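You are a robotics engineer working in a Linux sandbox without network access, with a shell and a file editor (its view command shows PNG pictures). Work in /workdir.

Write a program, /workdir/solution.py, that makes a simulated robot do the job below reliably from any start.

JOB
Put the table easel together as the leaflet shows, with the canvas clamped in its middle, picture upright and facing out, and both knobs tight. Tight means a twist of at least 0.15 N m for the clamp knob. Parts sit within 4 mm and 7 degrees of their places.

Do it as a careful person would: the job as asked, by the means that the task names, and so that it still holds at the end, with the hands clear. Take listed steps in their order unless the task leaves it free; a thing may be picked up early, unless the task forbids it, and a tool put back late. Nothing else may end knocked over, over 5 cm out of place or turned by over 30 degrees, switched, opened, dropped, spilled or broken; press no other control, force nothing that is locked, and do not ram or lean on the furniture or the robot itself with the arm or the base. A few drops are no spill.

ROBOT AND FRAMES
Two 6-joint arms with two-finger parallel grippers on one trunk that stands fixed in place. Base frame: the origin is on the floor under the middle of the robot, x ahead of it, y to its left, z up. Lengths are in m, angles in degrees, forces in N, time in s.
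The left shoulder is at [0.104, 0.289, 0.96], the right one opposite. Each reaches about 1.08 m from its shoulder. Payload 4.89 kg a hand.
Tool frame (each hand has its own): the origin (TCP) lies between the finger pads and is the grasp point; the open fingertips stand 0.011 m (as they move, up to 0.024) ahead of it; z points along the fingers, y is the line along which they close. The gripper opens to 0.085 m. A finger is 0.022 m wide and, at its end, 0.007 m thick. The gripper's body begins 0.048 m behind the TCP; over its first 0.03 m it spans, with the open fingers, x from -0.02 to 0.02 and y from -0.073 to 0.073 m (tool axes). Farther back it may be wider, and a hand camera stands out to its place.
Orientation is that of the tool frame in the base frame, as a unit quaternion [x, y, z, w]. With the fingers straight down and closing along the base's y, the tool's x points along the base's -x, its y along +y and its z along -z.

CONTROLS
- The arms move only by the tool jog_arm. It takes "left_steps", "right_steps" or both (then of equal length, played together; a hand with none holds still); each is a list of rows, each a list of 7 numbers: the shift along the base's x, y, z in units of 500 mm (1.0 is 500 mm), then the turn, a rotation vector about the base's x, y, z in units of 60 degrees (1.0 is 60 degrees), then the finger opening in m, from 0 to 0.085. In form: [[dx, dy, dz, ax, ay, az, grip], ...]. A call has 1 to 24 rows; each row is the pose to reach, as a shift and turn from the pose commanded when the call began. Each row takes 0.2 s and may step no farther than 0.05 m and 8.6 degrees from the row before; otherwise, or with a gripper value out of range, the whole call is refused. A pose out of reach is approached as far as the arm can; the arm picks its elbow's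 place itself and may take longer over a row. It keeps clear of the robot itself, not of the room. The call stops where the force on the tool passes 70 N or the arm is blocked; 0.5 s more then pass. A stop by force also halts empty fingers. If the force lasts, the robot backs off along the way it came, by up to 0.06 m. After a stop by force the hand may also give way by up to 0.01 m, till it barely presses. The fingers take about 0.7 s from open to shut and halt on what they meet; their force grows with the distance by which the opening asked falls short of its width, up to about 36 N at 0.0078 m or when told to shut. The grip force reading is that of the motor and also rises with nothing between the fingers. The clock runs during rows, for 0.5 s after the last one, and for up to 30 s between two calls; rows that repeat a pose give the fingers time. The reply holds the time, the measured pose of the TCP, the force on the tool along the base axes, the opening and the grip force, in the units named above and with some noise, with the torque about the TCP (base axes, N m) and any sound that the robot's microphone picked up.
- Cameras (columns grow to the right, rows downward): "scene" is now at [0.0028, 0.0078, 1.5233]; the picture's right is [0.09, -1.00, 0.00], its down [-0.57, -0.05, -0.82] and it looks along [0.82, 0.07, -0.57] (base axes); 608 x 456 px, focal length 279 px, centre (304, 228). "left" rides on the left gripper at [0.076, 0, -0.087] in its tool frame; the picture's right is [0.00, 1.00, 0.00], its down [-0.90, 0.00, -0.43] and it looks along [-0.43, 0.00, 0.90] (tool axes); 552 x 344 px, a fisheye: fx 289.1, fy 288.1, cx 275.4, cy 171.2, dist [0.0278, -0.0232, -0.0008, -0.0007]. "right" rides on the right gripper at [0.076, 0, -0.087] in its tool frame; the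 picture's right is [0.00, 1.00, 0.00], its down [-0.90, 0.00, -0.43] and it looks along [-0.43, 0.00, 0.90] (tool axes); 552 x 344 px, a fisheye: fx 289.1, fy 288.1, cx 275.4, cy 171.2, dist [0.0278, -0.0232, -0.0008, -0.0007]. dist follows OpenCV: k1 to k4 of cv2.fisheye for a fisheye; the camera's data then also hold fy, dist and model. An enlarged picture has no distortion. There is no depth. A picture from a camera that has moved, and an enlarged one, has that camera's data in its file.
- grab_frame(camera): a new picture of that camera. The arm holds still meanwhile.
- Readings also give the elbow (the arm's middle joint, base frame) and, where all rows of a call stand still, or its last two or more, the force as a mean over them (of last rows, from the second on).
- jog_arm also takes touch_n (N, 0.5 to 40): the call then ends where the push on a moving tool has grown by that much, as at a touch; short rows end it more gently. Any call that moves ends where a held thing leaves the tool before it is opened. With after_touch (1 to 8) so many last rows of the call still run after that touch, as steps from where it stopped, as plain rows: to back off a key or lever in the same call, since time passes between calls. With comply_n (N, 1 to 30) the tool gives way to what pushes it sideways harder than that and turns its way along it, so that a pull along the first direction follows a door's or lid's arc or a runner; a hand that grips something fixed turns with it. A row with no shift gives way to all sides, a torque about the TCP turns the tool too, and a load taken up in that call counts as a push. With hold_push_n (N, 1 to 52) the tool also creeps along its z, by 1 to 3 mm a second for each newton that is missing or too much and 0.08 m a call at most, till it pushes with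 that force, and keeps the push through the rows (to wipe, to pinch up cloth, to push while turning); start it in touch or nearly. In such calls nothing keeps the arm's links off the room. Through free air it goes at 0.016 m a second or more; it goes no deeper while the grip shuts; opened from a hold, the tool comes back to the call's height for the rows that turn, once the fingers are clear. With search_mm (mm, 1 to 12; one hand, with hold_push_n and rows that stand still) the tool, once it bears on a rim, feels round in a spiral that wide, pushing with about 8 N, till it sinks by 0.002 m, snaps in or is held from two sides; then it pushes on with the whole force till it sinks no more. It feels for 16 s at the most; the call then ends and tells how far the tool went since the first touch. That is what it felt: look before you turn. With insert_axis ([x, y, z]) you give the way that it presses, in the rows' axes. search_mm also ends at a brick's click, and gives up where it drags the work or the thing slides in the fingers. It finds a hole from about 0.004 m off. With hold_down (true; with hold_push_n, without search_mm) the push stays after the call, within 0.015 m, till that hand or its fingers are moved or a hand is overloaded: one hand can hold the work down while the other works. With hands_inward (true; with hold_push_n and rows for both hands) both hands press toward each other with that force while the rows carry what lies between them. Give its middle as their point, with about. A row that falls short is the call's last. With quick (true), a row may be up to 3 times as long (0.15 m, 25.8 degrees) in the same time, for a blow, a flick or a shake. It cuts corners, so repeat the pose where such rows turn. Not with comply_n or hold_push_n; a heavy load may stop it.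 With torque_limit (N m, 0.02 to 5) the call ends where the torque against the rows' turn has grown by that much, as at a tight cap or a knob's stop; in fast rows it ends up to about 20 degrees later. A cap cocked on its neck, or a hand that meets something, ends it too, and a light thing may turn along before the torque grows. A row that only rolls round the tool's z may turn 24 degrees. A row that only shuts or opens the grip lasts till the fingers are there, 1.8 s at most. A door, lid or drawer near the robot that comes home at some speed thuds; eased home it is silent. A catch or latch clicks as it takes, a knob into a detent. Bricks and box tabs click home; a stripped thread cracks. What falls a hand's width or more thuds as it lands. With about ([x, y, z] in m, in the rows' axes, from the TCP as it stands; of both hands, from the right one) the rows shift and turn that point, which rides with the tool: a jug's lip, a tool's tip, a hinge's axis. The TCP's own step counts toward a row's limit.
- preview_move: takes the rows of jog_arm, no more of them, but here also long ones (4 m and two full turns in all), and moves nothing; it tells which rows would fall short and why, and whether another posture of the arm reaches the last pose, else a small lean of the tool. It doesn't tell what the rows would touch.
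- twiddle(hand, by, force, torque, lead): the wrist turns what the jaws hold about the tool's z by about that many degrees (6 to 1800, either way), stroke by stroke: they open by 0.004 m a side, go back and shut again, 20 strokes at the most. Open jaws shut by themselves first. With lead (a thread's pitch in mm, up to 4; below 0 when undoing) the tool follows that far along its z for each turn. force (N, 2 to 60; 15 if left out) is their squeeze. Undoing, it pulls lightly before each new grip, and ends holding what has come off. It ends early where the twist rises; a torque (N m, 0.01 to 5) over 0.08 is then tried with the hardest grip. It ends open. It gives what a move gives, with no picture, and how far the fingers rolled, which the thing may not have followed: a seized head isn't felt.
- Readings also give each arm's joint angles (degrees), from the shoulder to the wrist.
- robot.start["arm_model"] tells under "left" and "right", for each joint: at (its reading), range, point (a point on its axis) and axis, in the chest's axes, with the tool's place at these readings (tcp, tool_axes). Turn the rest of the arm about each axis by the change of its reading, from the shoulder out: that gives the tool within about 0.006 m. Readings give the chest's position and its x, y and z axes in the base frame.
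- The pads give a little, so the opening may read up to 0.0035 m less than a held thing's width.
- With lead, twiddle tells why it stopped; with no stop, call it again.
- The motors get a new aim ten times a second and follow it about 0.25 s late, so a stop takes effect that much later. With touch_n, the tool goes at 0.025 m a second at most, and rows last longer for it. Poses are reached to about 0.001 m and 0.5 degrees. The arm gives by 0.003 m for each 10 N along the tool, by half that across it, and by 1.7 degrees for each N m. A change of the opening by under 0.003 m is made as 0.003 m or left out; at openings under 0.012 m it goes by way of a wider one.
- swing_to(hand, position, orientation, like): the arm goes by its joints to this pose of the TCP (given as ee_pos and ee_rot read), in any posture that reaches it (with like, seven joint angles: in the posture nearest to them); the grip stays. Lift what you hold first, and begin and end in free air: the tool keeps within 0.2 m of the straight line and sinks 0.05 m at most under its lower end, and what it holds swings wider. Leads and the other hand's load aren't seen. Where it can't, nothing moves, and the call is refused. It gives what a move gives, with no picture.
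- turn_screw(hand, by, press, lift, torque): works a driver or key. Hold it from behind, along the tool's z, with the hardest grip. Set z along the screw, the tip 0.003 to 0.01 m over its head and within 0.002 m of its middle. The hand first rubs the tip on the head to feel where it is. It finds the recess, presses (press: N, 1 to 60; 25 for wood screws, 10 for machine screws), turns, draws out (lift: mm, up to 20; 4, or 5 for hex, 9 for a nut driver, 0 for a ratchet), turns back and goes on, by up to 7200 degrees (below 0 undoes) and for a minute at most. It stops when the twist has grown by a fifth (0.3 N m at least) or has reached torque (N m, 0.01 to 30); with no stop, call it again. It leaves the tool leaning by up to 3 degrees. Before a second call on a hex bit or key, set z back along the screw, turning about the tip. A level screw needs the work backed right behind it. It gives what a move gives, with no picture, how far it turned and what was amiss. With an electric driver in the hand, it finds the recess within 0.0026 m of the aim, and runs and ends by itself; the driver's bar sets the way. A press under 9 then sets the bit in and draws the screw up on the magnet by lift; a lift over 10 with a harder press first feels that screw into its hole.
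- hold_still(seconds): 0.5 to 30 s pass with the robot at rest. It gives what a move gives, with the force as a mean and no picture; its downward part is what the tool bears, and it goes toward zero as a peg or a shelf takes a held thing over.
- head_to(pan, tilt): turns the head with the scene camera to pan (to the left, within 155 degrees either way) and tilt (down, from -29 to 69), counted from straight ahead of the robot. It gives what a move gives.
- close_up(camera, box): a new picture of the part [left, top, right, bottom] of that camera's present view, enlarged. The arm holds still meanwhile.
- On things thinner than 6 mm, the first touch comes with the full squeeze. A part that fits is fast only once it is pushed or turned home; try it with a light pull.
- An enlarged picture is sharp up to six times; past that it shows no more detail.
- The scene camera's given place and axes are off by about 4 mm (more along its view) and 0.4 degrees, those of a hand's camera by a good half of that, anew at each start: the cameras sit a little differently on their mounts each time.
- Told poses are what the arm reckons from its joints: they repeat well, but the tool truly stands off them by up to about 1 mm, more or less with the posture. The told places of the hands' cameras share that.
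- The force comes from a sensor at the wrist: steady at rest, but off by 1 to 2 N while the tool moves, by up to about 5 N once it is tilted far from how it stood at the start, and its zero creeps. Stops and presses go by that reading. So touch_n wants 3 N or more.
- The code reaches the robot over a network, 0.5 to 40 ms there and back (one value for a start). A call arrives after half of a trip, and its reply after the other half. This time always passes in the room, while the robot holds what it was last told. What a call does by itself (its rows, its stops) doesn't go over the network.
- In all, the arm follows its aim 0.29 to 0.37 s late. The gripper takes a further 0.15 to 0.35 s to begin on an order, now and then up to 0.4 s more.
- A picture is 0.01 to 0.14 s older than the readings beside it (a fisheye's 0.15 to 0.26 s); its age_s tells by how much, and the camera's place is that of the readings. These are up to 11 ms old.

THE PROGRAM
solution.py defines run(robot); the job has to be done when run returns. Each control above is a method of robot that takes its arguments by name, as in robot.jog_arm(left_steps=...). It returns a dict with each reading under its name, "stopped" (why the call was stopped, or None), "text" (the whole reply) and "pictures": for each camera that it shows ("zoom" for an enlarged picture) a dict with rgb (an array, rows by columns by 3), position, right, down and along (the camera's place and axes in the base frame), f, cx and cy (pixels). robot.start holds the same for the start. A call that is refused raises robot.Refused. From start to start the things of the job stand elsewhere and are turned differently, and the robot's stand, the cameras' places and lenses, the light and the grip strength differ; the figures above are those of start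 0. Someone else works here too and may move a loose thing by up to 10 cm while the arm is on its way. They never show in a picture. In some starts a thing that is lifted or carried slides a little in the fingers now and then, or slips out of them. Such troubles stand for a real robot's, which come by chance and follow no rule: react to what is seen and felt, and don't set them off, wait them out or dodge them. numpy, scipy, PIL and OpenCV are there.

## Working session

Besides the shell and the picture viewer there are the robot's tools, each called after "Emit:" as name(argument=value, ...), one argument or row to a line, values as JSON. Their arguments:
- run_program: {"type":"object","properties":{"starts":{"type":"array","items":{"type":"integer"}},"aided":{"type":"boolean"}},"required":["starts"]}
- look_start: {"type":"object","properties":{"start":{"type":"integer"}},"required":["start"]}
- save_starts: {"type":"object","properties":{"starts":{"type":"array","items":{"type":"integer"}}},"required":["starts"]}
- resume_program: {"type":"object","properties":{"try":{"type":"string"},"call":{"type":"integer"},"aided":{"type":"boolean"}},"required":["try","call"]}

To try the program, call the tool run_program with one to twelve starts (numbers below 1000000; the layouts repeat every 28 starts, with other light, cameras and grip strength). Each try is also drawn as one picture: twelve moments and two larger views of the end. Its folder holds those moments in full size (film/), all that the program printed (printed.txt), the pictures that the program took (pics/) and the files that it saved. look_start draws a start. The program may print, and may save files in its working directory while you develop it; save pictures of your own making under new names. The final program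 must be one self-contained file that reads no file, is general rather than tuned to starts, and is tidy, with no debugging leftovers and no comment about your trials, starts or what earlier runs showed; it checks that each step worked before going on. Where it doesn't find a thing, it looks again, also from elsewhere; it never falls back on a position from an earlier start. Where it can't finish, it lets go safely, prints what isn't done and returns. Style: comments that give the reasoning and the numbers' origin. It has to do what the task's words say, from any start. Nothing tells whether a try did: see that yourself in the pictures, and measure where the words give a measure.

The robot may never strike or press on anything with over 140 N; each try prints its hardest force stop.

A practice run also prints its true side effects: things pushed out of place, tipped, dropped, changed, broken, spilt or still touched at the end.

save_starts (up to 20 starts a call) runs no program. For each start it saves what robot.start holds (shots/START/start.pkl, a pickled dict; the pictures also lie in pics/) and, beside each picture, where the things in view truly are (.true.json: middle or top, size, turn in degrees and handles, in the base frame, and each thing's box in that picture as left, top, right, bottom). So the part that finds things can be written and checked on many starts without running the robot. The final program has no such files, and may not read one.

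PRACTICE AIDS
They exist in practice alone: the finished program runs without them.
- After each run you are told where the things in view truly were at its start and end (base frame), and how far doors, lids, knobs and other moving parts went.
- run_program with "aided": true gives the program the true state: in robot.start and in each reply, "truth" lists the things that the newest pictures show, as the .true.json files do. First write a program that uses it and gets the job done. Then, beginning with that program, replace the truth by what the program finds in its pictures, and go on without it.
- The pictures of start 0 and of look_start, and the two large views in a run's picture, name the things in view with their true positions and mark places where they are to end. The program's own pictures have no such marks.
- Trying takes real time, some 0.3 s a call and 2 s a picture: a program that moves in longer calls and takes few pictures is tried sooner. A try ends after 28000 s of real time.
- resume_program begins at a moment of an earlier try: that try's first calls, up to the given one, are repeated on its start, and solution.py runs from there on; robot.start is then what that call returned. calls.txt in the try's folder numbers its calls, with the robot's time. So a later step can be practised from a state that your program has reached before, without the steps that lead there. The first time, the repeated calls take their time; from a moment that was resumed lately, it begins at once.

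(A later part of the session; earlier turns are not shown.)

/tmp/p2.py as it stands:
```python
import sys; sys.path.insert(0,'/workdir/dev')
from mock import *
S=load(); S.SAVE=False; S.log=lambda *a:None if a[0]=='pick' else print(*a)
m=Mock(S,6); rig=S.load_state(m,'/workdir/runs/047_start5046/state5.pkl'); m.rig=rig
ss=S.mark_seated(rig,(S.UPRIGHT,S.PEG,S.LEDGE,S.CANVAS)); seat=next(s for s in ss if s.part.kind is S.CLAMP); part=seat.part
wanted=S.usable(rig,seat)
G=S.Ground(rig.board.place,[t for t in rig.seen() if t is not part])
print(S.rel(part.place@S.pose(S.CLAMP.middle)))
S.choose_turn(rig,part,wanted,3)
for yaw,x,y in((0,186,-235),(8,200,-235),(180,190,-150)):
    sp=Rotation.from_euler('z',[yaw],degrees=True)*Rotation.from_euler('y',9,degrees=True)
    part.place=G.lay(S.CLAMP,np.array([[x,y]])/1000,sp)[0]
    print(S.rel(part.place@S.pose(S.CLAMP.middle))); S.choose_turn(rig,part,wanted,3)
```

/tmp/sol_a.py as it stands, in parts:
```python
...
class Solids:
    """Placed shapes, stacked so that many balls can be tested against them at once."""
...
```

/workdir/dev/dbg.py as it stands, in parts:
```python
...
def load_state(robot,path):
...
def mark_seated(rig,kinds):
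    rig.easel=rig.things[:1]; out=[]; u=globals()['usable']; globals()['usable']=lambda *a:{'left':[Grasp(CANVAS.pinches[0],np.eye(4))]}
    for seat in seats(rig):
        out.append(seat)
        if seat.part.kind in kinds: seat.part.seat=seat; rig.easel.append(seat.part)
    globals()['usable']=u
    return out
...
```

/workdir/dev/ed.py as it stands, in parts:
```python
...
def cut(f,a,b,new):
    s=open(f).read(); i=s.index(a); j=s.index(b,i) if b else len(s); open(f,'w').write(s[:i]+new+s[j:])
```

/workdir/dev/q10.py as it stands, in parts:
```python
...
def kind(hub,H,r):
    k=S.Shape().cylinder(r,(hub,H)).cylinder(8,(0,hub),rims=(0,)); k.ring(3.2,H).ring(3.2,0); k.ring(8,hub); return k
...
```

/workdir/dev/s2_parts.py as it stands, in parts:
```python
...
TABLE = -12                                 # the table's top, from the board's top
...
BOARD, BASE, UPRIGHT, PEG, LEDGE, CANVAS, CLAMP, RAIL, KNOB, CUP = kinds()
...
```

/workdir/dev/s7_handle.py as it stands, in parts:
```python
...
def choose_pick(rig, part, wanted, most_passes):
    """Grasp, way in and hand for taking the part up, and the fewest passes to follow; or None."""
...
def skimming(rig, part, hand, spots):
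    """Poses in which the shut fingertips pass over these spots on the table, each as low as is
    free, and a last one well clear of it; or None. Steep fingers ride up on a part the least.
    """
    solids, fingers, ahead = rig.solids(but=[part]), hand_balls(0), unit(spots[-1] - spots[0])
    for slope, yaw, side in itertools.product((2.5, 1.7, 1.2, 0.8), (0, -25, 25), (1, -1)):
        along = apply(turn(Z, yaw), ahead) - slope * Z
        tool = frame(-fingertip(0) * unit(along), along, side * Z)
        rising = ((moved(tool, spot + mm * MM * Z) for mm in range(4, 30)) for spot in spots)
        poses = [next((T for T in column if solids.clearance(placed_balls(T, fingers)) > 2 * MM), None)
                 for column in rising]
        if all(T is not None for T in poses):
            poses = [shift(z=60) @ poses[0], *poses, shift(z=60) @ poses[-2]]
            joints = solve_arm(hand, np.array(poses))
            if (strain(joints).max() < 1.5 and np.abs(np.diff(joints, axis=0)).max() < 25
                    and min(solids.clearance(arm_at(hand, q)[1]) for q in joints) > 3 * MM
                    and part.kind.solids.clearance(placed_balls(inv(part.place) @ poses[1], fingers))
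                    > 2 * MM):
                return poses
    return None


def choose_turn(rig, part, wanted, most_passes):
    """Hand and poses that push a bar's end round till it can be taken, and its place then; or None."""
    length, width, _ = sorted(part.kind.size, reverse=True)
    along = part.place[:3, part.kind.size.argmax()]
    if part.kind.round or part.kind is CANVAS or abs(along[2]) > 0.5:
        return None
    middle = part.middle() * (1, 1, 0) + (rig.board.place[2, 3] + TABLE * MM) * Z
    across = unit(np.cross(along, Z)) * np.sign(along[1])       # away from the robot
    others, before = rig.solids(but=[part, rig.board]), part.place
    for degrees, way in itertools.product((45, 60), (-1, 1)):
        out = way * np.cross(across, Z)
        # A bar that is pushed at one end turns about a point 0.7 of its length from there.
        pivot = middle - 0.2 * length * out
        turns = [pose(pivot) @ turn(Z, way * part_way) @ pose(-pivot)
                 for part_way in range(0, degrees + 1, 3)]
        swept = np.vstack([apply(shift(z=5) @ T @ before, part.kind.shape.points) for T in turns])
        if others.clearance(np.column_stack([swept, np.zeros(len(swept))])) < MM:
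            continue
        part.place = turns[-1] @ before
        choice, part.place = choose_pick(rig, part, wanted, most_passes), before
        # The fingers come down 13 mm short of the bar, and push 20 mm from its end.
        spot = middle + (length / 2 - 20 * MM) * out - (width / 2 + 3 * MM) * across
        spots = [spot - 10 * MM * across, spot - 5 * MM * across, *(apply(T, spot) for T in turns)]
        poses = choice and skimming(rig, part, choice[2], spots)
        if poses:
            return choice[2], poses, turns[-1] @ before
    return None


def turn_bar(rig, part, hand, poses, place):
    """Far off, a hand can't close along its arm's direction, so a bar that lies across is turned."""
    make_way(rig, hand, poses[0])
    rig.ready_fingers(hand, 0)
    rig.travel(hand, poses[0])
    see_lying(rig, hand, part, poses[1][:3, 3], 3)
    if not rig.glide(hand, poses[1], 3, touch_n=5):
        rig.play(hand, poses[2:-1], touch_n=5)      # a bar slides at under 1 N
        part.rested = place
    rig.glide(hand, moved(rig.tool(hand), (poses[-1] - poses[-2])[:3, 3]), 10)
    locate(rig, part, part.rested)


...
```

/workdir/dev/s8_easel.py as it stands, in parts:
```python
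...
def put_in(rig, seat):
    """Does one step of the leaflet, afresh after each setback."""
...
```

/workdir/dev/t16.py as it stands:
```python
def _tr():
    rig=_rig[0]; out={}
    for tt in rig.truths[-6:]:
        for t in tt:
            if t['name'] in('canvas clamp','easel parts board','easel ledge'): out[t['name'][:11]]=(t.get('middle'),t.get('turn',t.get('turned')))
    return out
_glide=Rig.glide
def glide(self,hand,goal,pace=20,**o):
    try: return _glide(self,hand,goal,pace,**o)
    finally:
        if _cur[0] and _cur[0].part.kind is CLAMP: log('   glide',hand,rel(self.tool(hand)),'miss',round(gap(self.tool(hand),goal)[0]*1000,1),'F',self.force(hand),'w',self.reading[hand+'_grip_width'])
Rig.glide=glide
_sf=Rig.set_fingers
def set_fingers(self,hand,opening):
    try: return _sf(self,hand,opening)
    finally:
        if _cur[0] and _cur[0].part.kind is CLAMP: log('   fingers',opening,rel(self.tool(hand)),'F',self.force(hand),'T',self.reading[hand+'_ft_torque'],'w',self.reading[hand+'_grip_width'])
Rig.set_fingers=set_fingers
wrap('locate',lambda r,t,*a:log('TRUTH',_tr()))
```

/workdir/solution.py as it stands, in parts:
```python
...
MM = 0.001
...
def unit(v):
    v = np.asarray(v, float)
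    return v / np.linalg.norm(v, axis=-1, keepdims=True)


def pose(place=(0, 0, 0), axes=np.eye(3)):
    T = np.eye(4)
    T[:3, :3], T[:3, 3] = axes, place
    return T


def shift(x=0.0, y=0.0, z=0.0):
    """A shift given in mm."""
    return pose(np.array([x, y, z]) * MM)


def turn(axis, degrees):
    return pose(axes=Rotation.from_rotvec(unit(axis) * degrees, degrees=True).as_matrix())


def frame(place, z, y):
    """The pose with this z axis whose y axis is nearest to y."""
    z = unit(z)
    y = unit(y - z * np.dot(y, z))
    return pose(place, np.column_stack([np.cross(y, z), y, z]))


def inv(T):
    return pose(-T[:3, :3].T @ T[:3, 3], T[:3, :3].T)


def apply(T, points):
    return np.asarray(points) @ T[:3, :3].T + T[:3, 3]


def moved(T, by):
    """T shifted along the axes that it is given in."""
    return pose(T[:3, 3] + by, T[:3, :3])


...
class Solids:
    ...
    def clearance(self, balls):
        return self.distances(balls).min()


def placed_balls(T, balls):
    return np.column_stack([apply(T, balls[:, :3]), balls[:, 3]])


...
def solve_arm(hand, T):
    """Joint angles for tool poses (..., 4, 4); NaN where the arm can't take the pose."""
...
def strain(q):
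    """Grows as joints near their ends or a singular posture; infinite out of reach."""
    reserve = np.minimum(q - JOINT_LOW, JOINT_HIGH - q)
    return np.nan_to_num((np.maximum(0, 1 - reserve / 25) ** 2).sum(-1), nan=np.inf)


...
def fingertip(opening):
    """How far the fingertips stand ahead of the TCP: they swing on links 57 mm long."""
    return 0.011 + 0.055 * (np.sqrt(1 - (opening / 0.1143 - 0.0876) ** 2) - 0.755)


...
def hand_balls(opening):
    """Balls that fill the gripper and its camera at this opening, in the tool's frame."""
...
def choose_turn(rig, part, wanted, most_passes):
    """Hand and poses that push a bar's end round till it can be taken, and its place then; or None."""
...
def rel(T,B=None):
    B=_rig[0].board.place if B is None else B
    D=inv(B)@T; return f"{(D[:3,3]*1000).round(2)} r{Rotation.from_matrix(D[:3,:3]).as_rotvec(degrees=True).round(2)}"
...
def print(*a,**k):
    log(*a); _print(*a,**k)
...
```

```bash
cd /workdir/dev; cat > /tmp/p3.py <<'E'
exec(open('/tmp/p2.py').read().split("print(S.rel(part")[0])
import itertools
from solution import *
def sk(rig, part, hand, spots):
    solids, fingers, ahead = rig.solids(but=[part]), hand_balls(0), unit(spots[-1] - spots[0])
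    print('skim',hand,spots[0],spots[-1])
    for slope, yaw, side in itertools.product((2.5, 1.7, 1.2, 0.8,0.6), (0, -25, 25), (1, -1)):
        along = apply(turn(Z, yaw), ahead) - slope * Z
        tool = frame(-fingertip(0) * unit(along), along, side * Z)
        rising = ((moved(tool, spot + mm * MM * Z) for mm in range(4, 30)) for spot in spots)
        poses = [next((T for T in column if solids.clearance(placed_balls(T, fingers)) > 2 * MM), None) for column in rising]
        if all(T is not None for T in poses):
            poses = [shift(z=60) @ poses[0], *poses, shift(z=60) @ poses[-2]]
            joints = solve_arm(hand, np.array(poses))
            print(slope,yaw,side,strain(joints)[[0,1,8,-2,-1]],np.abs(np.diff(joints, axis=0)).max(),part.kind.solids.clearance(placed_balls(inv(part.place) @ poses[1], fingers))*1000,[round((T@pose(fingertip(0)*Z))[2,3]*1000-742) for T in poses][1:-1:3])
        else: print(slope,yaw,side,'blocked',sum(T is None for T in poses))
    raise SystemExit
S.skimming=sk
S.choose_turn(rig,part,wanted,3)
E
timeout 100 python3 /tmp/p3.py
```

```text
== usable clamp {'left': [0.0, 0.0], 'right': [0.0, 0.0]} 0.0sTraceback (most recent call last):
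  File "/tmp/p3.py", line 19, in <module>
    S.choose_turn(rig,part,wanted,3)
    ~~~~~~~~~~~~~^^^^^^^^^^^^^^^^^^^
  File "/workdir/solution.py", line 2794, in g
    t=_time.process_time(); r=f(*a,**k); after(r,_time.process_time()-t,*a); return r
                                         ~~~~~^^^^^^^^^^^^^^^^^^^^^^^^^^^^^
  File "/workdir/solution.py", line 2892, in <lambda>
    wrap('choose_turn',lambda r,t,*a:log('choose_turn',r and (r[0],[rel(T@pose(fingertip(0)*Z)) for T in (r[1][1],r[1][-2])],'z',[round((T@pose(fingertip(0)*Z))[2,3]*1000-742) for T in r[1]],'to',rel(r[2]@pose(CLAMP.middle))),f'{t:.1f}s'))
                                     ~~~^^^^^^^^^^^^^^^^^^^^^^^^^^^^^^^^^^^^^^^^^^^^^^^^^^^^^^^^^^^^^^^^^^^^^^^^^^^^^^^^^^^^^^^^^^^^^^^^^^^^^^^^^^^^^^^^^^^^^^^^^^^^^^^^^^^^^^^^^^^^^^^^^^^^^^^^^^^^^^^^^^^^^^^^^^^^^^^^^^^^^^^^^^^^^^^^^^^^^^
  File "<string>", line 3, in <lambda>
  File "/workdir/solution.py", line 2866, in print
    log(*a); _print(*a,**k)
    ~~~^^^^
  File "<string>", line 3, in <lambda>
  File "/workdir/solution.py", line 2866, in print
    log(*a); _print(*a,**k)
    ~~~^^^^
  File "<string>", line 3, in <lambda>
  File "/workdir/solution.py", line 2866, in print
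    log(*a); _print(*a,**k)
    ~~~^^^^
  File "<string>", line 3, in <lambda>
  File "/workdir/solution.py", line 2866, in print
    log(*a); _print(*a,**k)
    ~~~^^^^
  File "<string>", line 3, in <lambda>
  File "/workdir/solution.py", line 2866, in print
    log(*a); _print(*a,**k)
    ~~~^^^^
  File "<string>", line 3, in <lambda>
  File "/workdir/solution.py", line 2866, in print
    log(*a); _print(*a,**k)
    ~~~^^^^
  File "<string>", line 3, in <lambda>
  File "/workdir/solution.py", line 2866, in print
    log(*a); _print(*a,**k)
    ~~~^^^^
  File "<string>", line 3, in <lambda>
  File "/workdir/solution.py", line 2866, in print
    log(*a); _print(*a,**k)
    ~~~^^^^
  File "<string>", line 3, in <lambda>
  File "/workdir/solution.py", line 2866, in print
    log(*a); _print(*a,**k)
    ~~~^^^^
  File "<string>", line 3, in <lambda>
  File "/workdir/solution.py", line 2866, in print
    log(*a); _print(*a,**k)
    ~~~^^^^
  File "<string>", line 3, in <lambda>
  File "/workdir/solution.py", line 2866, in print
    log(*a); _print(*a,**k)
    ~~~^^^^
  File "<string>", line 3, in <lambda>
  File "/workdir/solution.py", line 2866, in print
    log(*a); _print(*a,**k)
    ~~~^^^^
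  File "<string>", line 3, in <lambda>
  File "/workdir/solution.py", line 2866, in print
    log(*a); _print(*a,**k)
    ~~~^^^^
  File "<string>", line 3, in <lambda>
  File "/workdir/solution.py", line 2866, in print
    log(*a); _print(*a,**k)
    ~~~^^^^
  File "<string>", line 3, in <lambda>
  File "/workdir/solution.py", line 2866, in print
    log(*a); _print(*a,**k)
    ~~~^^^^
  File "<string>", line 3, in <lambda>
  File "/workdir/solution.py", line 2866, in print
    log(*a); _print(*a,**k)
    ~~~^^^^
  File "<string>", line 3, in <lambda>
  File "/workdir/solution.py", line 2866, in print
    log(*a); _print(*a,**k)
    ~~~^^^^
  File "<string>", line 3, in <lambda>
  File "/workdir/solution.py", line 2866, in print
    log(*a); _print(*a,**k)
    ~~~^^^^
  File "<string>", line 3, in <lambda>
  File "/workdir/solution.py", line 2866, in print
    log(*a); _print(*a,**k)
    ~~~^^^^
  File "<string>", line 3, in <lambda>
  File "/workdir/solution.py", line 2866, in print
    log(*a); _print(*a,**k)
    ~~~^^^^
  File "<string>", line 3, in <lambda>
  File "/workdir/solution.py", line 2866, in print
    log(*a); _print(*a,**k)
    ~~~^^^^
  File "<string>", line 3, in <lambda>
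  File "/workdir/solution.py", line 2866, in print
    log(*a); _print(*a,**k)
    ~~~^^^^
  File "<string>", line 3, in <lambda>
  File "/workdir/solution.py", line 2866, in print
    log(*a); _print(*a,**k)
    ~~~^^^^
  File "<string>", line 3, in <lambda>
  File "/workdir/solution.py", line 2866, in print
    log(*a); _print(*a,**k)
    ~~~^^^^
  File "<string>", line 3, in <lambda>
  File "/workdir/solution.py", line 2866, in print
    log(*a); _print(*a,**k)
    ~~~^^^^
  File "<string>", line 3, in <lambda>
  File "/workdir/solution.py", line 2866, in print
    log(*a); _print(*a,**k)
    ~~~^^^^
  File "<string>", line 3, in <lambda>
  File "/workdir/solution.py", line 2866, in print
    log(*a); _print(*a,**k)
    ~~~^^^^
  File "<string>", line 3, in <lambda>
  File "/workdir/solution.py", line 2866, in print
    log(*a); _print(*a,**k)
    ~~~^^^^
  File "<string>", line 3, in <lambda>
  File "/workdir/solution.py", line 2866, in print
    log(*a); _print(*a,**k)
    ~~~^^^^
  File "<string>", line 3, in <lambda>
  File "/workdir/solution.py", line 2866, in print
    log(*a); _print(*a,**k)
    ~~~^^^^
  File "<string>", line 3, in <lambda>
  File "/workdir/solution.py", line 2866, in print
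    log(*a); _print(*a,**k)
    ~~~^^^^
  File "<string>", line 3, in <lambda>
  File "/workdir/solution.py", line 2866, in print
    log(*a); _print(*a,**k)
    ~~~^^^^
  File "<string>", line 3, in <lambda>
  File "/workdir/solution.py", line 2866, in print
    log(*a); _print(*a,**k)
    ~~~^^^^
  File "<string>", line 3, in <lambda>
  File "/workdir/solution.py", line 2866, in print
    log(*a); _print(*a,**k)
    ~~~^^^^
  File "<string>", line 3, in <lambda>
  File "/workdir/solution.py", line 2866, in print
    log(*a); _print(*a,**k)
    ~~~^^^^
  File "<string>", line 3, in <lambda>
  File "/workdir/solution.py", line 2866, in print
    log(*a); _print(*a,**k)
    ~~~^^^^
  File "<string>", line 3, in <lambda>
  File "/workdir/solution.py", line 2866, in print
    log(*a); _print(*a,**k)
    ~~~^^^^
  File "<string>", line 3, in <lambda>
  File "/workdir/solution.py", line 2866, in print
    log(*a); _print(*a,**k)
    ~~~^^^^
  File "<string>", line 3, in <lambda>
  File "/workdir/solution.py", line 2866, in print
    log(*a); _print(*a,**k)
    ~~~^^^^
  File "<string>", line 3, in <lambda>
  File "/workdir/solution.py", line 2866, in print
    log(*a); _print(*a,**k)
    ~~~^^^^
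  File "<string>", line 3, in <lambda>
  File "/workdir/solution.py", line 2866, in print
    log(*a); _print(*a,**k)
    ~~~^^^^
  File "<string>", line 3, in <lambda>
  File "/workdir/solution.py", line 2866, in print
    log(*a); _print(*a,**k)
    ~~~^^^^
  File "<string>", line 3, in <lambda>
  File "/workdir/solution.py", line 2866, in print
    log(*a); _print(*a,**k)
    ~~~^^^^
  File "<string>", line 3, in <lambda>
  File "/workdir/solution.py", line 2866, in print
    log(*a); _print(*a,**k)
    ~~~^^^^
  File "<string>", line 3, in <lambda>
  File "/workdir/solution.py", line 2866, in print
    log(*a); _print(*a,**k)
    ~~~^^^^
  File "<string>", line 3, in <lambda>
  File "/workdir/solution.py", line 2866, in print
    log(*a); _print(*a,**k)
    ~~~^^^^
  File "<string>", line 3, in <lambda>
  File "/workdir/solution.py", line 2866, in print
    log(*a); _print(*a,**k)
    ~~~^^^^
  File "<string>", line 3, in <lambda>
  File "/workdir/solution.py", line 2866, in print
    log(*a); _print(*a,**k)
    ~~~^^^^
  File "<string>", line 3, in <lambda>
  File "/workdir/solution.py", line 2866, in print
    log(*a); _print(*a,**k)
    ~~~^^^^
  File "<string>", line 3, in <lambda>
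  File "/workdir/solution.py", line 2866, in print
    log(*a); _print(*a,**k)
    ~~~^^^^
  File "<string>", line 3, in <lambda>
  File "/workdir/solution.py", line 2866, in print
    log(*a); _print(*a,**k)
    ~~~^^^^
  File "<string>", line 3, in <lambda>
  File "/workdir/solution.py", line 2866, in print
    log(*a); _print(*a,**k)
    ~~~^^^^
  File "<string>", line 3, in <lambda>
  File "/workdir/solution.py", line 2866, in print
    log(*a); _print(*a,**k)
    ~~~^^^^
  File "<string>", line 3, in <lambda>
  File "/workdir/solution.py", line 2866, in print
    log(*a); _print(*a,**k)
    ~~~^^^^
  File "<string>", line 3, in <lambda>
  File "/workdir/solution.py", line 2866, in print
    log(*a); _print(*a,**k)
    ~~~^^^^
  File "<string>", line 3, in <lambda>
  File "/workdir/solution.py", line 2866, in print
    log(*a); _print(*a,**k)
    ~~~^^^^
  File "<string>", line 3, in <lambda>
  File "/workdir/solution.py", line 2866, in print
    log(*a); _print(*a,**k)
    ~~~^^^^
  File "<string>", line 3, in <lambda>
  File "/workdir/solution.py", line 2866, in print
    log(*a); _print(*a,**k)
    ~~~^^^^
  File "<string>", line 3, in <lambda>
  File "/workdir/solution.py", line 2866, in print
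    log(*a); _print(*a,**k)
    ~~~^^^^
  File "<string>", line 3, in <lambda>
  File "/workdir/solution.py", line 2866, in print
    log(*a); _print(*a,**k)
    ~~~^^^^
  File "<string>", line 3, in <lambda>
  File "/workdir/solution.py", line 2866, in print
    log(*a); _print(*a,**k)
    ~~~^^^^
  File "<string>", line 3, in <lambda>
  File "/workdir/solution.py", line 2866, in print
    log(*a); _print(*a,**k)
    ~~~^^^^
  File "<string>", line 3, in <lambda>
  File "/workdir/solution.py", line 2866, in print
    log(*a); _print(*a,**k)
    ~~~^^^^
  File "<string>", line 3, in <lambda>
  File "/workdir/solution.py", line 2866, in print
    log(*a); _print(*a,**k)
    ~~~^^^^
  File "<string>", line 3, in <lambda>
  File "/workdir/solution.py", line 2866, in print
    log(*a); _print(*a,**k)
    ~~~^^^^
  File "<string>", line 3, in <lambda>
  File "/workdir/solution.py", line 2866, in print
    log(*a); _print(*a,**k)
    ~~~^^^^
  File "<string>", line 3, in <lambda>
  File "/workdir/solution.py", line 2866, in print
    log(*a); _print(*a,**k)
    ~~~^^^^
  File "<string>", line 3, in <lambda>
  File "/workdir/solution.py", line 2866, in print
    log(*a); _print(*a,**k)
    ~~~^^^^
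  File "<string>", line 3, in <lambda>
  File "/workdir/solution.py", line 2866, in print
    log(*a); _print(*a,**k)
    ~~~^^^^
  File "<string>", line 3, in <lambda>
  File "/workdir/solution.py", line 2866, in print
    log(*a); _print(*a,**k)
    ~~~^^^^
  File "<string>", line 3, in <lambda>
  File "/workdir/solution.py", line 2866, in print
    log(*a); _print(*a,**k)
    ~~~^^^^
  File "<string>", line 3, in <lambda>
  File "/workdir/solution.py", line 2866, in print
    log(*a); _print(*a,**k)
    ~~~^^^^
  File "<string>", line 3, in <lambda>
  File "/workdir/solution.py", line 2866, in print
    log(*a); _print(*a,**k)
    ~~~^^^^
  File "<string>", line 3, in <lambda>
  File "/workdir/solution.py", line 2866, in print
    log(*a); _print(*a,**k)
    ~~~^^^^
  File "<string>", line 3, in <lambda>
  File "/workdir/solution.py", line 2866, in print
    log(*a); _print(*a,**k)
    ~~~^^^^
  File "<string>", line 3, in <lambda>
  File "/workdir/solution.py", line 2866, in print
    log(*a); _print(*a,**k)
    ~~~^^^^
  File "<string>", line 3, in <lambda>
  File "/workdir/solution.py", line 2866, in print
    log(*a); _print(*a,**k)
    ~~~^^^^
  File "<string>", line 3, in <lambda>
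  File "/workdir/solution.py", line 2866, in print
    log(*a); _print(*a,**k)
    ~~~^^^^
  File "<string>", line 3, in <lambda>
  File "/workdir/solution.py", line 2866, in print
    log(*a); _print(*a,**k)
    ~~~^^^^
  File "<string>", line 3, in <lambda>
  File "/workdir/solution.py", line 2866, in print
    log(*a); _print(*a,**k)
    ~~~^^^^
  File "<string>", line 3, in <lambda>
  File "/workdir/solution.py", line 2866, in print
    log(*a); _print(*a,**k)
    ~~~^^^^
  File "<string>", line 3, in <lambda>
  File "/workdir/solution.py", line 2866, in print
    log(*a); _print(*a,**k)
    ~~~^^^^
  File "<string>", line 3, in <lambda>
  File "/workdir/solution.py", line 2866, in print
    log(*a); _print(*a,**k)
    ~~~^^^^
  File "<string>", line 3, in <lambda>
  File "/workdir/solution.py", line 2866, in print
    log(*a); _print(*a,**k)
    ~~~^^^^
  File "<string>", line 3, in <lambda>
  File "/workdir/solution.py", line 2866, in print
    log(*a); _print(*a,**k)
    ~~~^^^^
  File "<string>", line 3, in <lambda>
  File "/workdir/solution.py", line 2866, in print
    log(*a); _print(*a,**k)
    ~~~^^^^
  File "<string>", line 3, in <lambda>
  File "/workdir/solution.py", line 2866, in print
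    log(*a); _print(*a,**k)
    ~~~^^^^
  File "<string>", line 3, in <lambda>
  File "/workdir/solution.py", line 2866, in print
    log(*a); _print(*a,**k)
    ~~~^^^^
  File "<string>", line 3, in <lambda>
  File "/workdir/solution.py", line 2866, in print
    log(*a); _print(*a,**k)
    ~~~^^^^
  File "<string>", line 3, in <lambda>
  File "/workdir/solution.py", line 2866, in print
    log(*a); _print(*a,**k)
    ~~~^^^^
  File "<string>", line 3, in <lambda>
  File "/workdir/solution.py", line 2866, in print
    log(*a); _print(*a,**k)
    ~~~^^^^
  File "<string>", line 3, in <lambda>
  File "/workdir/solution.py", line 2866, in print
    log(*a); _print(*a,**k)
    ~~~^^^^
  File "<string>", line 3, in <lambda>
  File "/workdir/solution.py", line 2866, in print
    log(*a); _print(*a,**k)
    ~~~^^^^
  File "<string>", line 3, in <lambda>
  File "/workdir/solution.py", line 2866, in print
    log(*a); _print(*a,**k)
    ~~~^^^^
  File "<string>", line 3, in <lambda>
  File "/workdir/solution.py", line 2866, in print
    log(*a); _print(*a,**k)
    ~~~^^^^
  File "<string>", line 3, in <lambda>
  File "/workdir/solution.py", line 2866, in print
    log(*a); _print(*a,**k)
    ~~~^^^^
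  File "<string>", line 3, in <lambda>
  File "/workdir/solution.py", line 2866, in print
    log(*a); _print(*a,**k)
    ~~~^^^^
  File "<string>", line 3, in <lambda>
  File "/workdir/solution.py", line 2866, in print
    log(*a); _print(*a,**k)
    ~~~^^^^
  File "<string>", line 3, in <lambda>
  File "/workdir/solution.py", line 2866, in print
    log(*a); _print(*a,**k)
    ~~~^^^^
  File "<string>", line 3, in <lambda>
  File "/workdir/solution.py", line 2866, in print
    log(*a); _print(*a,**k)
    ~~~^^^^
  File "<string>", line 3, in <lambda>
  File "/workdir/solution.py", line 2866, in print
    log(*a); _print(*a,**k)
    ~~~^^^^
  File "<string>", line 3, in <lambda>
  File "/workdir/solution.py", line 2866, in print
    log(*a); _print(*a,**k)
    ~~~^^^^
  File "<string>", line 3, in <lambda>
  File "/workdir/solution.py", line 2866, in print
    log(*a); _print(*a,**k)
    ~~~^^^^
  File "<string>", line 3, in <lambda>
  File "/workdir/solution.py", line 2866, in print
    log(*a); _print(*a,**k)
    ~~~^^^^
  File "<string>", line 3, in <lambda>
  File "/workdir/solution.py", line 2866, in print
    log(*a); _print(*a,**k)
    ~~~^^^^
  File "<string>", line 3, in <lambda>
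  File "/workdir/solution.py", line 2866, in print
    log(*a); _print(*a,**k)
    ~~~^^^^
  File "<string>", line 3, in <lambda>
  File "/workdir/solution.py", line 2866, in print
    log(*a); _print(*a,**k)
    ~~~^^^^
  File "<string>", line 3, in <lambda>
  File "/workdir/solution.py", line 2866, in print
    log(*a); _print(*a,**k)
    ~~~^^^^
  File "<string>", line 3, in <lambda>
< truncated lines 444-1544 >
...e 2866, in print
    log(*a); _print(*a,**k)
    ~~~^^^^
  File "<string>", line 3, in <lambda>
  File "/workdir/solution.py", line 2866, in print
    log(*a); _print(*a,**k)
    ~~~^^^^
  File "<string>", line 3, in <lambda>
  File "/workdir/solution.py", line 2866, in print
    log(*a); _print(*a,**k)
    ~~~^^^^
  File "<string>", line 3, in <lambda>
  File "/workdir/solution.py", line 2866, in print
    log(*a); _print(*a,**k)
    ~~~^^^^
  File "<string>", line 3, in <lambda>
  File "/workdir/solution.py", line 2866, in print
    log(*a); _print(*a,**k)
    ~~~^^^^
  File "<string>", line 3, in <lambda>
  File "/workdir/solution.py", line 2866, in print
    log(*a); _print(*a,**k)
    ~~~^^^^
  File "<string>", line 3, in <lambda>
  File "/workdir/solution.py", line 2866, in print
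    log(*a); _print(*a,**k)
    ~~~^^^^
  File "<string>", line 3, in <lambda>
  File "/workdir/solution.py", line 2866, in print
    log(*a); _print(*a,**k)
    ~~~^^^^
  File "<string>", line 3, in <lambda>
  File "/workdir/solution.py", line 2866, in print
    log(*a); _print(*a,**k)
    ~~~^^^^
  File "<string>", line 3, in <lambda>
  File "/workdir/solution.py", line 2866, in print
    log(*a); _print(*a,**k)
    ~~~^^^^
  File "<string>", line 3, in <lambda>
  File "/workdir/solution.py", line 2866, in print
    log(*a); _print(*a,**k)
    ~~~^^^^
  File "<string>", line 3, in <lambda>
  File "/workdir/solution.py", line 2866, in print
    log(*a); _print(*a,**k)
    ~~~^^^^
  File "<string>", line 3, in <lambda>
  File "/workdir/solution.py", line 2866, in print
    log(*a); _print(*a,**k)
    ~~~^^^^
  File "<string>", line 3, in <lambda>
  File "/workdir/solution.py", line 2866, in print
    log(*a); _print(*a,**k)
    ~~~^^^^
  File "<string>", line 3, in <lambda>
  File "/workdir/solution.py", line 2866, in print
    log(*a); _print(*a,**k)
    ~~~^^^^
  File "<string>", line 3, in <lambda>
  File "/workdir/solution.py", line 2866, in print
    log(*a); _print(*a,**k)
    ~~~^^^^
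  File "<string>", line 3, in <lambda>
  File "/workdir/solution.py", line 2866, in print
    log(*a); _print(*a,**k)
    ~~~^^^^
  File "<string>", line 3, in <lambda>
  File "/workdir/solution.py", line 2866, in print
    log(*a); _print(*a,**k)
    ~~~^^^^
  File "<string>", line 3, in <lambda>
  File "/workdir/solution.py", line 2866, in print
    log(*a); _print(*a,**k)
    ~~~^^^^
  File "<string>", line 3, in <lambda>
  File "/workdir/solution.py", line 2866, in print
    log(*a); _print(*a,**k)
    ~~~^^^^
  File "<string>", line 3, in <lambda>
  File "/workdir/solution.py", line 2866, in print
    log(*a); _print(*a,**k)
    ~~~^^^^
  File "<string>", line 3, in <lambda>
  File "/workdir/solution.py", line 2866, in print
    log(*a); _print(*a,**k)
    ~~~^^^^
  File "<string>", line 3, in <lambda>
  File "/workdir/solution.py", line 2866, in print
    log(*a); _print(*a,**k)
    ~~~^^^^
  File "<string>", line 3, in <lambda>
  File "/workdir/solution.py", line 2866, in print
    log(*a); _print(*a,**k)
    ~~~^^^^
  File "<string>", line 3, in <lambda>
  File "/workdir/solution.py", line 2866, in print
    log(*a); _print(*a,**k)
    ~~~^^^^
  File "<string>", line 3, in <lambda>
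  File "/workdir/solution.py", line 2866, in print
    log(*a); _print(*a,**k)
    ~~~^^^^
  File "<string>", line 3, in <lambda>
  File "/workdir/solution.py", line 2866, in print
    log(*a); _print(*a,**k)
    ~~~^^^^
  File "<string>", line 3, in <lambda>
  File "/workdir/solution.py", line 2866, in print
    log(*a); _print(*a,**k)
    ~~~^^^^
  File "<string>", line 3, in <lambda>
  File "/workdir/solution.py", line 2866, in print
    log(*a); _print(*a,**k)
    ~~~^^^^
  File "<string>", line 3, in <lambda>
  File "/workdir/solution.py", line 2866, in print
    log(*a); _print(*a,**k)
    ~~~^^^^
  File "<string>", line 3, in <lambda>
  File "/workdir/solution.py", line 2866, in print
    log(*a); _print(*a,**k)
    ~~~^^^^
  File "<string>", line 3, in <lambda>
  File "/workdir/solution.py", line 2866, in print
    log(*a); _print(*a,**k)
    ~~~^^^^
  File "<string>", line 3, in <lambda>
  File "/workdir/solution.py", line 2866, in print
    log(*a); _print(*a,**k)
    ~~~^^^^
  File "<string>", line 3, in <lambda>
  File "/workdir/solution.py", line 2866, in print
    log(*a); _print(*a,**k)
    ~~~^^^^
  File "<string>", line 3, in <lambda>
  File "/workdir/solution.py", line 2866, in print
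    log(*a); _print(*a,**k)
    ~~~^^^^
  File "<string>", line 3, in <lambda>
  File "/workdir/solution.py", line 2866, in print
    log(*a); _print(*a,**k)
    ~~~^^^^
  File "<string>", line 3, in <lambda>
  File "/workdir/solution.py", line 2866, in print
    log(*a); _print(*a,**k)
    ~~~^^^^
  File "<string>", line 3, in <lambda>
  File "/workdir/solution.py", line 2866, in print
    log(*a); _print(*a,**k)
    ~~~^^^^
  File "<string>", line 3, in <lambda>
  File "/workdir/solution.py", line 2866, in print
    log(*a); _print(*a,**k)
    ~~~^^^^
  File "<string>", line 3, in <lambda>
  File "/workdir/solution.py", line 2866, in print
    log(*a); _print(*a,**k)
    ~~~^^^^
  File "<string>", line 3, in <lambda>
  File "/workdir/solution.py", line 2866, in print
    log(*a); _print(*a,**k)
    ~~~^^^^
  File "<string>", line 3, in <lambda>
  File "/workdir/solution.py", line 2866, in print
    log(*a); _print(*a,**k)
    ~~~^^^^
  File "<string>", line 3, in <lambda>
  File "/workdir/solution.py", line 2866, in print
    log(*a); _print(*a,**k)
    ~~~^^^^
  File "<string>", line 3, in <lambda>
  File "/workdir/solution.py", line 2866, in print
    log(*a); _print(*a,**k)
    ~~~^^^^
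  File "<string>", line 3, in <lambda>
  File "/workdir/solution.py", line 2866, in print
    log(*a); _print(*a,**k)
    ~~~^^^^
  File "<string>", line 3, in <lambda>
  File "/workdir/solution.py", line 2866, in print
    log(*a); _print(*a,**k)
    ~~~^^^^
  File "<string>", line 3, in <lambda>
  File "/workdir/solution.py", line 2866, in print
    log(*a); _print(*a,**k)
    ~~~^^^^
  File "<string>", line 3, in <lambda>
  File "/workdir/solution.py", line 2866, in print
    log(*a); _print(*a,**k)
    ~~~^^^^
  File "<string>", line 3, in <lambda>
  File "/workdir/solution.py", line 2866, in print
    log(*a); _print(*a,**k)
    ~~~^^^^
  File "<string>", line 3, in <lambda>
  File "/workdir/solution.py", line 2866, in print
    log(*a); _print(*a,**k)
    ~~~^^^^
  File "<string>", line 3, in <lambda>
  File "/workdir/solution.py", line 2866, in print
    log(*a); _print(*a,**k)
    ~~~^^^^
  File "<string>", line 3, in <lambda>
  File "/workdir/solution.py", line 2866, in print
    log(*a); _print(*a,**k)
    ~~~^^^^
  File "<string>", line 3, in <lambda>
  File "/workdir/solution.py", line 2866, in print
    log(*a); _print(*a,**k)
    ~~~^^^^
  File "<string>", line 3, in <lambda>
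  File "/workdir/solution.py", line 2866, in print
    log(*a); _print(*a,**k)
    ~~~^^^^
  File "<string>", line 3, in <lambda>
  File "/workdir/solution.py", line 2866, in print
    log(*a); _print(*a,**k)
    ~~~^^^^
  File "<string>", line 3, in <lambda>
  File "/workdir/solution.py", line 2866, in print
    log(*a); _print(*a,**k)
    ~~~^^^^
  File "<string>", line 3, in <lambda>
  File "/workdir/solution.py", line 2866, in print
    log(*a); _print(*a,**k)
    ~~~^^^^
  File "<string>", line 3, in <lambda>
  File "/workdir/solution.py", line 2866, in print
    log(*a); _print(*a,**k)
    ~~~^^^^
  File "<string>", line 3, in <lambda>
  File "/workdir/solution.py", line 2866, in print
    log(*a); _print(*a,**k)
    ~~~^^^^
  File "<string>", line 3, in <lambda>
  File "/workdir/solution.py", line 2866, in print
    log(*a); _print(*a,**k)
    ~~~^^^^
  File "<string>", line 3, in <lambda>
  File "/workdir/solution.py", line 2866, in print
    log(*a); _print(*a,**k)
    ~~~^^^^
  File "<string>", line 3, in <lambda>
  File "/workdir/solution.py", line 2866, in print
    log(*a); _print(*a,**k)
    ~~~^^^^
  File "<string>", line 3, in <lambda>
  File "/workdir/solution.py", line 2866, in print
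    log(*a); _print(*a,**k)
    ~~~^^^^
  File "<string>", line 3, in <lambda>
  File "/workdir/solution.py", line 2866, in print
    log(*a); _print(*a,**k)
    ~~~^^^^
  File "<string>", line 3, in <lambda>
  File "/workdir/solution.py", line 2866, in print
    log(*a); _print(*a,**k)
    ~~~^^^^
  File "<string>", line 3, in <lambda>
  File "/workdir/solution.py", line 2866, in print
    log(*a); _print(*a,**k)
    ~~~^^^^
  File "<string>", line 3, in <lambda>
  File "/workdir/solution.py", line 2866, in print
    log(*a); _print(*a,**k)
    ~~~^^^^
  File "<string>", line 3, in <lambda>
  File "/workdir/solution.py", line 2866, in print
    log(*a); _print(*a,**k)
    ~~~^^^^
  File "<string>", line 3, in <lambda>
  File "/workdir/solution.py", line 2866, in print
    log(*a); _print(*a,**k)
    ~~~^^^^
  File "<string>", line 3, in <lambda>
  File "/workdir/solution.py", line 2866, in print
    log(*a); _print(*a,**k)
    ~~~^^^^
  File "<string>", line 3, in <lambda>
  File "/workdir/solution.py", line 2866, in print
    log(*a); _print(*a,**k)
    ~~~^^^^
  File "<string>", line 3, in <lambda>
  File "/workdir/solution.py", line 2866, in print
    log(*a); _print(*a,**k)
    ~~~^^^^
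  File "<string>", line 3, in <lambda>
  File "/workdir/solution.py", line 2866, in print
    log(*a); _print(*a,**k)
    ~~~^^^^
  File "<string>", line 3, in <lambda>
  File "/workdir/solution.py", line 2866, in print
    log(*a); _print(*a,**k)
    ~~~^^^^
  File "<string>", line 3, in <lambda>
  File "/workdir/solution.py", line 2866, in print
    log(*a); _print(*a,**k)
    ~~~^^^^
  File "<string>", line 3, in <lambda>
  File "/workdir/solution.py", line 2866, in print
    log(*a); _print(*a,**k)
    ~~~^^^^
  File "<string>", line 3, in <lambda>
  File "/workdir/solution.py", line 2866, in print
    log(*a); _print(*a,**k)
    ~~~^^^^
  File "<string>", line 3, in <lambda>
  File "/workdir/solution.py", line 2866, in print
    log(*a); _print(*a,**k)
    ~~~^^^^
  File "<string>", line 3, in <lambda>
  File "/workdir/solution.py", line 2866, in print
    log(*a); _print(*a,**k)
    ~~~^^^^
  File "<string>", line 3, in <lambda>
  File "/workdir/solution.py", line 2866, in print
    log(*a); _print(*a,**k)
    ~~~^^^^
  File "<string>", line 3, in <lambda>
  File "/workdir/solution.py", line 2866, in print
    log(*a); _print(*a,**k)
    ~~~^^^^
  File "<string>", line 3, in <lambda>
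  File "/workdir/solution.py", line 2866, in print
    log(*a); _print(*a,**k)
    ~~~^^^^
  File "<string>", line 3, in <lambda>
  File "/workdir/solution.py", line 2866, in print
    log(*a); _print(*a,**k)
    ~~~^^^^
  File "<string>", line 3, in <lambda>
  File "/workdir/solution.py", line 2866, in print
    log(*a); _print(*a,**k)
    ~~~^^^^
  File "<string>", line 3, in <lambda>
  File "/workdir/solution.py", line 2866, in print
    log(*a); _print(*a,**k)
    ~~~^^^^
  File "<string>", line 3, in <lambda>
  File "/workdir/solution.py", line 2866, in print
    log(*a); _print(*a,**k)
    ~~~^^^^
  File "<string>", line 3, in <lambda>
  File "/workdir/solution.py", line 2866, in print
    log(*a); _print(*a,**k)
    ~~~^^^^
  File "<string>", line 3, in <lambda>
  File "/workdir/solution.py", line 2866, in print
    log(*a); _print(*a,**k)
    ~~~^^^^
  File "<string>", line 3, in <lambda>
  File "/workdir/solution.py", line 2866, in print
    log(*a); _print(*a,**k)
    ~~~^^^^
  File "<string>", line 3, in <lambda>
  File "/workdir/solution.py", line 2866, in print
    log(*a); _print(*a,**k)
    ~~~^^^^
  File "<string>", line 3, in <lambda>
  File "/workdir/solution.py", line 2866, in print
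    log(*a); _print(*a,**k)
    ~~~^^^^
  File "<string>", line 3, in <lambda>
  File "/workdir/solution.py", line 2866, in print
    log(*a); _print(*a,**k)
    ~~~^^^^
  File "<string>", line 3, in <lambda>
  File "/workdir/solution.py", line 2866, in print
    log(*a); _print(*a,**k)
    ~~~^^^^
  File "<string>", line 3, in <lambda>
  File "/workdir/solution.py", line 2866, in print
    log(*a); _print(*a,**k)
    ~~~^^^^
  File "<string>", line 3, in <lambda>
  File "/workdir/solution.py", line 2866, in print
    log(*a); _print(*a,**k)
    ~~~^^^^
  File "<string>", line 3, in <lambda>
  File "/workdir/solution.py", line 2866, in print
    log(*a); _print(*a,**k)
    ~~~^^^^
  File "<string>", line 3, in <lambda>
  File "/workdir/solution.py", line 2866, in print
    log(*a); _print(*a,**k)
    ~~~^^^^
  File "<string>", line 3, in <lambda>
  File "/workdir/solution.py", line 2866, in print
    log(*a); _print(*a,**k)
    ~~~^^^^
  File "<string>", line 3, in <lambda>
  File "/workdir/solution.py", line 2866, in print
    log(*a); _print(*a,**k)
    ~~~^^^^
  File "<string>", line 3, in <lambda>
  File "/workdir/solution.py", line 2866, in print
    log(*a); _print(*a,**k)
    ~~~^^^^
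  File "<string>", line 3, in <lambda>
  File "/workdir/solution.py", line 2866, in print
    log(*a); _print(*a,**k)
    ~~~^^^^
  File "<string>", line 3, in <lambda>
  File "/workdir/solution.py", line 2866, in print
    log(*a); _print(*a,**k)
    ~~~^^^^
  File "<string>", line 3, in <lambda>
  File "/workdir/solution.py", line 2866, in print
    log(*a); _print(*a,**k)
    ~~~^^^^
  File "<string>", line 3, in <lambda>
  File "/workdir/solution.py", line 2866, in print
    log(*a); _print(*a,**k)
    ~~~^^^^
  File "<string>", line 3, in <lambda>
  File "/workdir/solution.py", line 2866, in print
    log(*a); _print(*a,**k)
    ~~~^^^^
  File "<string>", line 3, in <lambda>
  File "/workdir/solution.py", line 2866, in print
    log(*a); _print(*a,**k)
    ~~~^^^^
  File "<string>", line 3, in <lambda>
  File "/workdir/solution.py", line 2866, in print
    log(*a); _print(*a,**k)
    ~~~^^^^
  File "<string>", line 3, in <lambda>
  File "/workdir/solution.py", line 2866, in print
    log(*a); _print(*a,**k)
    ~~~^^^^
  File "<string>", line 3, in <lambda>
  File "/workdir/solution.py", line 2866, in print
    log(*a); _print(*a,**k)
    ~~~^^^^
  File "<string>", line 3, in <lambda>
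  File "/workdir/solution.py", line 2866, in print
    log(*a); _print(*a,**k)
    ~~~^^^^
  File "<string>", line 3, in <lambda>
  File "/workdir/solution.py", line 2866, in print
    log(*a); _print(*a,**k)
    ~~~^^^^
  File "<string>", line 3, in <lambda>
  File "/workdir/solution.py", line 2866, in print
    log(*a); _print(*a,**k)
    ~~~^^^^
  File "<string>", line 3, in <lambda>
  File "/workdir/solution.py", line 2866, in print
    log(*a); _print(*a,**k)
    ~~~^^^^
  File "<string>", line 3, in <lambda>
  File "/workdir/solution.py", line 2866, in print
    log(*a); _print(*a,**k)
    ~~~^^^^
  File "<string>", line 3, in <lambda>
  File "/workdir/solution.py", line 2866, in print
    log(*a); _print(*a,**k)
    ~~~^^^^
  File "<string>", line 3, in <lambda>
RecursionError: maximum recursion depth exceeded
```

```bash
cd /workdir/dev; sed -i 's/^from solution import \*/from solution import *\nimport builtins; print=builtins.print/' /tmp/p3.py; timeout 100 python3 /tmp/p3.py 2>&1 | tail -n 34 | cut -c1-150
```

```text
== usable clamp {'left': [0.0, 0.0], 'right': [0.0, 0.0]} 0.0s
choose_turn None 7.5s
```

```bash
cd /workdir/dev; cat > /tmp/p4.py <<'E'
exec(open('/tmp/p2.py').read().split("print(S.rel(part")[0])
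S.log=lambda *a:print(*a)
cl=S.Solids.clearance
def c(self,b):
    r=cl(self,b)
    if len(b)>3000 and not b[:,3].any(): print('swept',len(b),r*1000)
    return r
S.Solids.clearance=c
print(S.CLAMP.size,S.CLAMP.round,part.place[:3,1], len(S.CLAMP.shape.points))
S.choose_turn(rig,part,wanted,3)
E
timeout 100 python3 /tmp/p4.py 2>&1 | tail -n 14 | cut -c1-190
```

```text
== usable clamp {'left': [0.0, 0.0], 'right': [0.0, 0.0]} 0.0s
[0.05 0.16 0.02] False [ 0.05  1.   -0.  ] 1510
swept 24160 5.721093884864775
pick None 5.7s
swept 24160 5.697842178401219
pick None 0.2s
swept 31710 5.721093884864775
pick None 0.6s
swept 31710 5.69528258932353
pick None 0.4s
choose_turn None 7.3s
```

```bash
cd /workdir/dev; cat > /tmp/e.py <<'E'
from ed import *
cut('s7_handle.py','def choose_turn(','def turn_bar(','''def choose_turn(rig, part, wanted, most_passes):
    """Hand and poses that push a bar's end round till it can be taken, and its place then; or None."""
    before, (_, width, length) = part.place, sorted(part.kind.size)
    along = before[:3, part.kind.size.argmax()]
    if part.kind.round or part.kind is CANVAS or abs(along[2]) > 0.5:
        return None
    away = unit(np.cross(along, Z)) * np.sign(along[1])
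    middle = part.middle() * (1, 1, 0) + (rig.board.place[2, 3] + TABLE * MM) * Z
    near_side, others = middle - width / 2 * away, rig.solids(but=[part, rig.board])
    # Pushed off whatever it leans on, it will lie level.
    up = max([*before[:3, :3].T, *-before[:3, :3].T], key=lambda axis: axis[2])
    level = pose(part.middle(), Rotation.align_vectors([Z], [up])[0].as_matrix()) @ pose(-part.middle())
    for degrees, way in itertools.product((45, 60), (-1, 1)):
        out = way * np.cross(away, Z)
        # It turns about a point 0.7 of its length from the push, or about an end that is caught.
        pivot = near_side - 0.35 * length * out
        turns = [pose(pivot) @ turn(Z, way * step) @ pose(-pivot) for step in range(0, degrees + 1, 3)]
        swept = np.vstack([apply(shift(z=5) @ T @ before, part.kind.shape.points) for T in turns])
        if others.clearance(np.column_stack([swept, np.zeros(len(swept))])) < MM:
            continue
        part.place = place = turns[-1] @ level @ before
        choice, part.place = choose_pick(rig, part, wanted, most_passes), before
        # The fingers come down 15 mm short of the bar, and push it 20 mm from its end.
        spot = near_side + (length / 2 - 20 * MM) * out - 5 * MM * away
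        spots = [spot - 10 * MM * away, spot - 5 * MM * away, *(apply(T, spot) for T in turns)]
        poses = choice and skimming(rig, part, choice[2], spots)
        if poses:
            return choice[2], poses, place
    return None


''')
E
PYTHONPATH=. python3 /tmp/e.py; grep -c "def turn_bar" s7_handle.py; python3 build.py dbg.py t3.py t5.py t14.py t16.py t18.py; timeout 100 python3 /tmp/p3.py 2>&1 | tail -n 32 | cut -c1-130
```

```text
1
== usable clamp {'left': [0.0, 0.0], 'right': [0.0, 0.0]} 0.0s
skim right [ 0.97 -0.07  0.73] [ 1.06 -0.11  0.73]
2.5 0 1 [0.28 0.22  inf  inf  inf] nan 5.335361696628023 [5, 5, 5, -7, -7, -8]
2.5 0 -1 [0.28 0.22  inf  inf  inf] nan 5.335361696628023 [5, 5, 5, -7, -7, -8]
2.5 -25 1 [inf inf inf inf inf] nan 3.0049272321407487 [5, 5, 5, -7, -7, -8]
2.5 -25 -1 [inf inf inf inf inf] nan 3.0049272321407487 [5, 5, 5, -7, -7, -8]
2.5 25 1 blocked 4
2.5 25 -1 [0.01 0.   0.91  inf  inf] nan 6.782219733808638 [5, 5, 5, -7, -7, -8]
1.7 0 1 [0.   0.   0.91  inf  inf] nan 10.3769674319203 [15, 5, 5, -7, -7, -7]
1.7 0 -1 blocked 3
1.7 -25 1 blocked 5
1.7 -25 -1 blocked 5
1.7 25 1 blocked 7
1.7 25 -1 [0.   0.   0.03  inf  inf] nan 7.576283408468755 [5, 5, 5, -7, -7, -7]
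1.2 0 1 blocked 6
1.2 0 -1 blocked 6
1.2 -25 1 blocked 10
1.2 -25 -1 blocked 10
1.2 25 1 blocked 9
1.2 25 -1 [0.   0.   0.   0.37 0.14] 5.809469450093346 8.915875431446487 [6, 6, 6, -4, -6, -6]
0.8 0 1 blocked 13
0.8 0 -1 blocked 13
0.8 -25 1 blocked 17
0.8 -25 -1 blocked 17
0.8 25 1 blocked 3
0.8 25 -1 [0.   0.   0.   0.08 0.  ] 5.860673050143632 10.515950955308405 [7, 7, 7, 1, -1, -1]
0.6 0 1 blocked 15
0.6 0 -1 blocked 15
0.6 -25 1 blocked 18
0.6 -25 -1 blocked 18
0.6 25 1 blocked 3
0.6 25 -1 blocked 2
```

```bash
cd /workdir/dev; sed -i 's/itertools.product((2.5, 1.7, 1.2, 0.8), (0, -25, 25), (1, -1))/itertools.product((2.5, 1.7, 1.2, 0.8), (0, -20, 20, -40, 40), (1, -1))/' s7_handle.py; cat > t19.py <<'E'
ATTEMPTS=5
def run(robot):
    rig=load_state(robot,'/workdir/runs/047_start5046/state5.pkl')
    ss=mark_seated(rig,(UPRIGHT,PEG,LEDGE,CANVAS))
    try: put_in(rig,next(s for s in ss if s.part.kind is CLAMP))
    except Setback as e: print(e)
E
python3 build.py dbg.py t3.py t5.py t14.py t16.py t18.py; timeout 100 python3 /tmp/p2.py 2>&1 | tail -n 9 | cut -c1-330;  python3 build.py dbg.py t3.py t5.py t14.py t16.py t18.py t19.py
```

```text
== usable clamp {'left': [0.0, 0.0], 'right': [0.0, 0.0]} 0.0s
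[ 169.72 -233.78    3.24] r[ 0.56 25.23 -2.79]
choose_turn ('right', ['[ 133.31 -173.92    6.2 ] r[-103.64  104.95  -38.07]', '[ 222.85 -207.82   -5.73] r[-103.64  104.95  -38.07]'], 'z', [66, 6, 6, 6, 6, 6, 6, 6, 4, 3, -4, -6, -6, -6, -6, -6, -6, -6, -6, 54], 'to', '[ 199.54 -268.47    3.28] r[ -0.02  -0.05 -47.82]') 6.1s
[ 186.   -235.     -3.68] r[-0.  9. -0.]
choose_turn ('right', ['[ 146.69 -176.99    6.21] r[ 84.52 125.56  45.44]', '[ 237.78 -206.44   -1.72] r[ 84.52 125.56  45.44]'], 'z', [66, 6, 6, 6, 6, 6, 4, 1, -2, -1, -1, 0, 0, 1, -1, -1, -1, -1, -2, 59], 'to', '[ 217.49 -268.17   -3.64] r[ -0.03  -0.05 -45.  ]') 1.7s
[ 200.   -235.     -3.68] r[-0.63  8.99  7.98]
choose_turn None 8.1s
[ 190.   -150.     -3.68] r[-14.12   0.   179.45]
choose_turn None 9.2s
```

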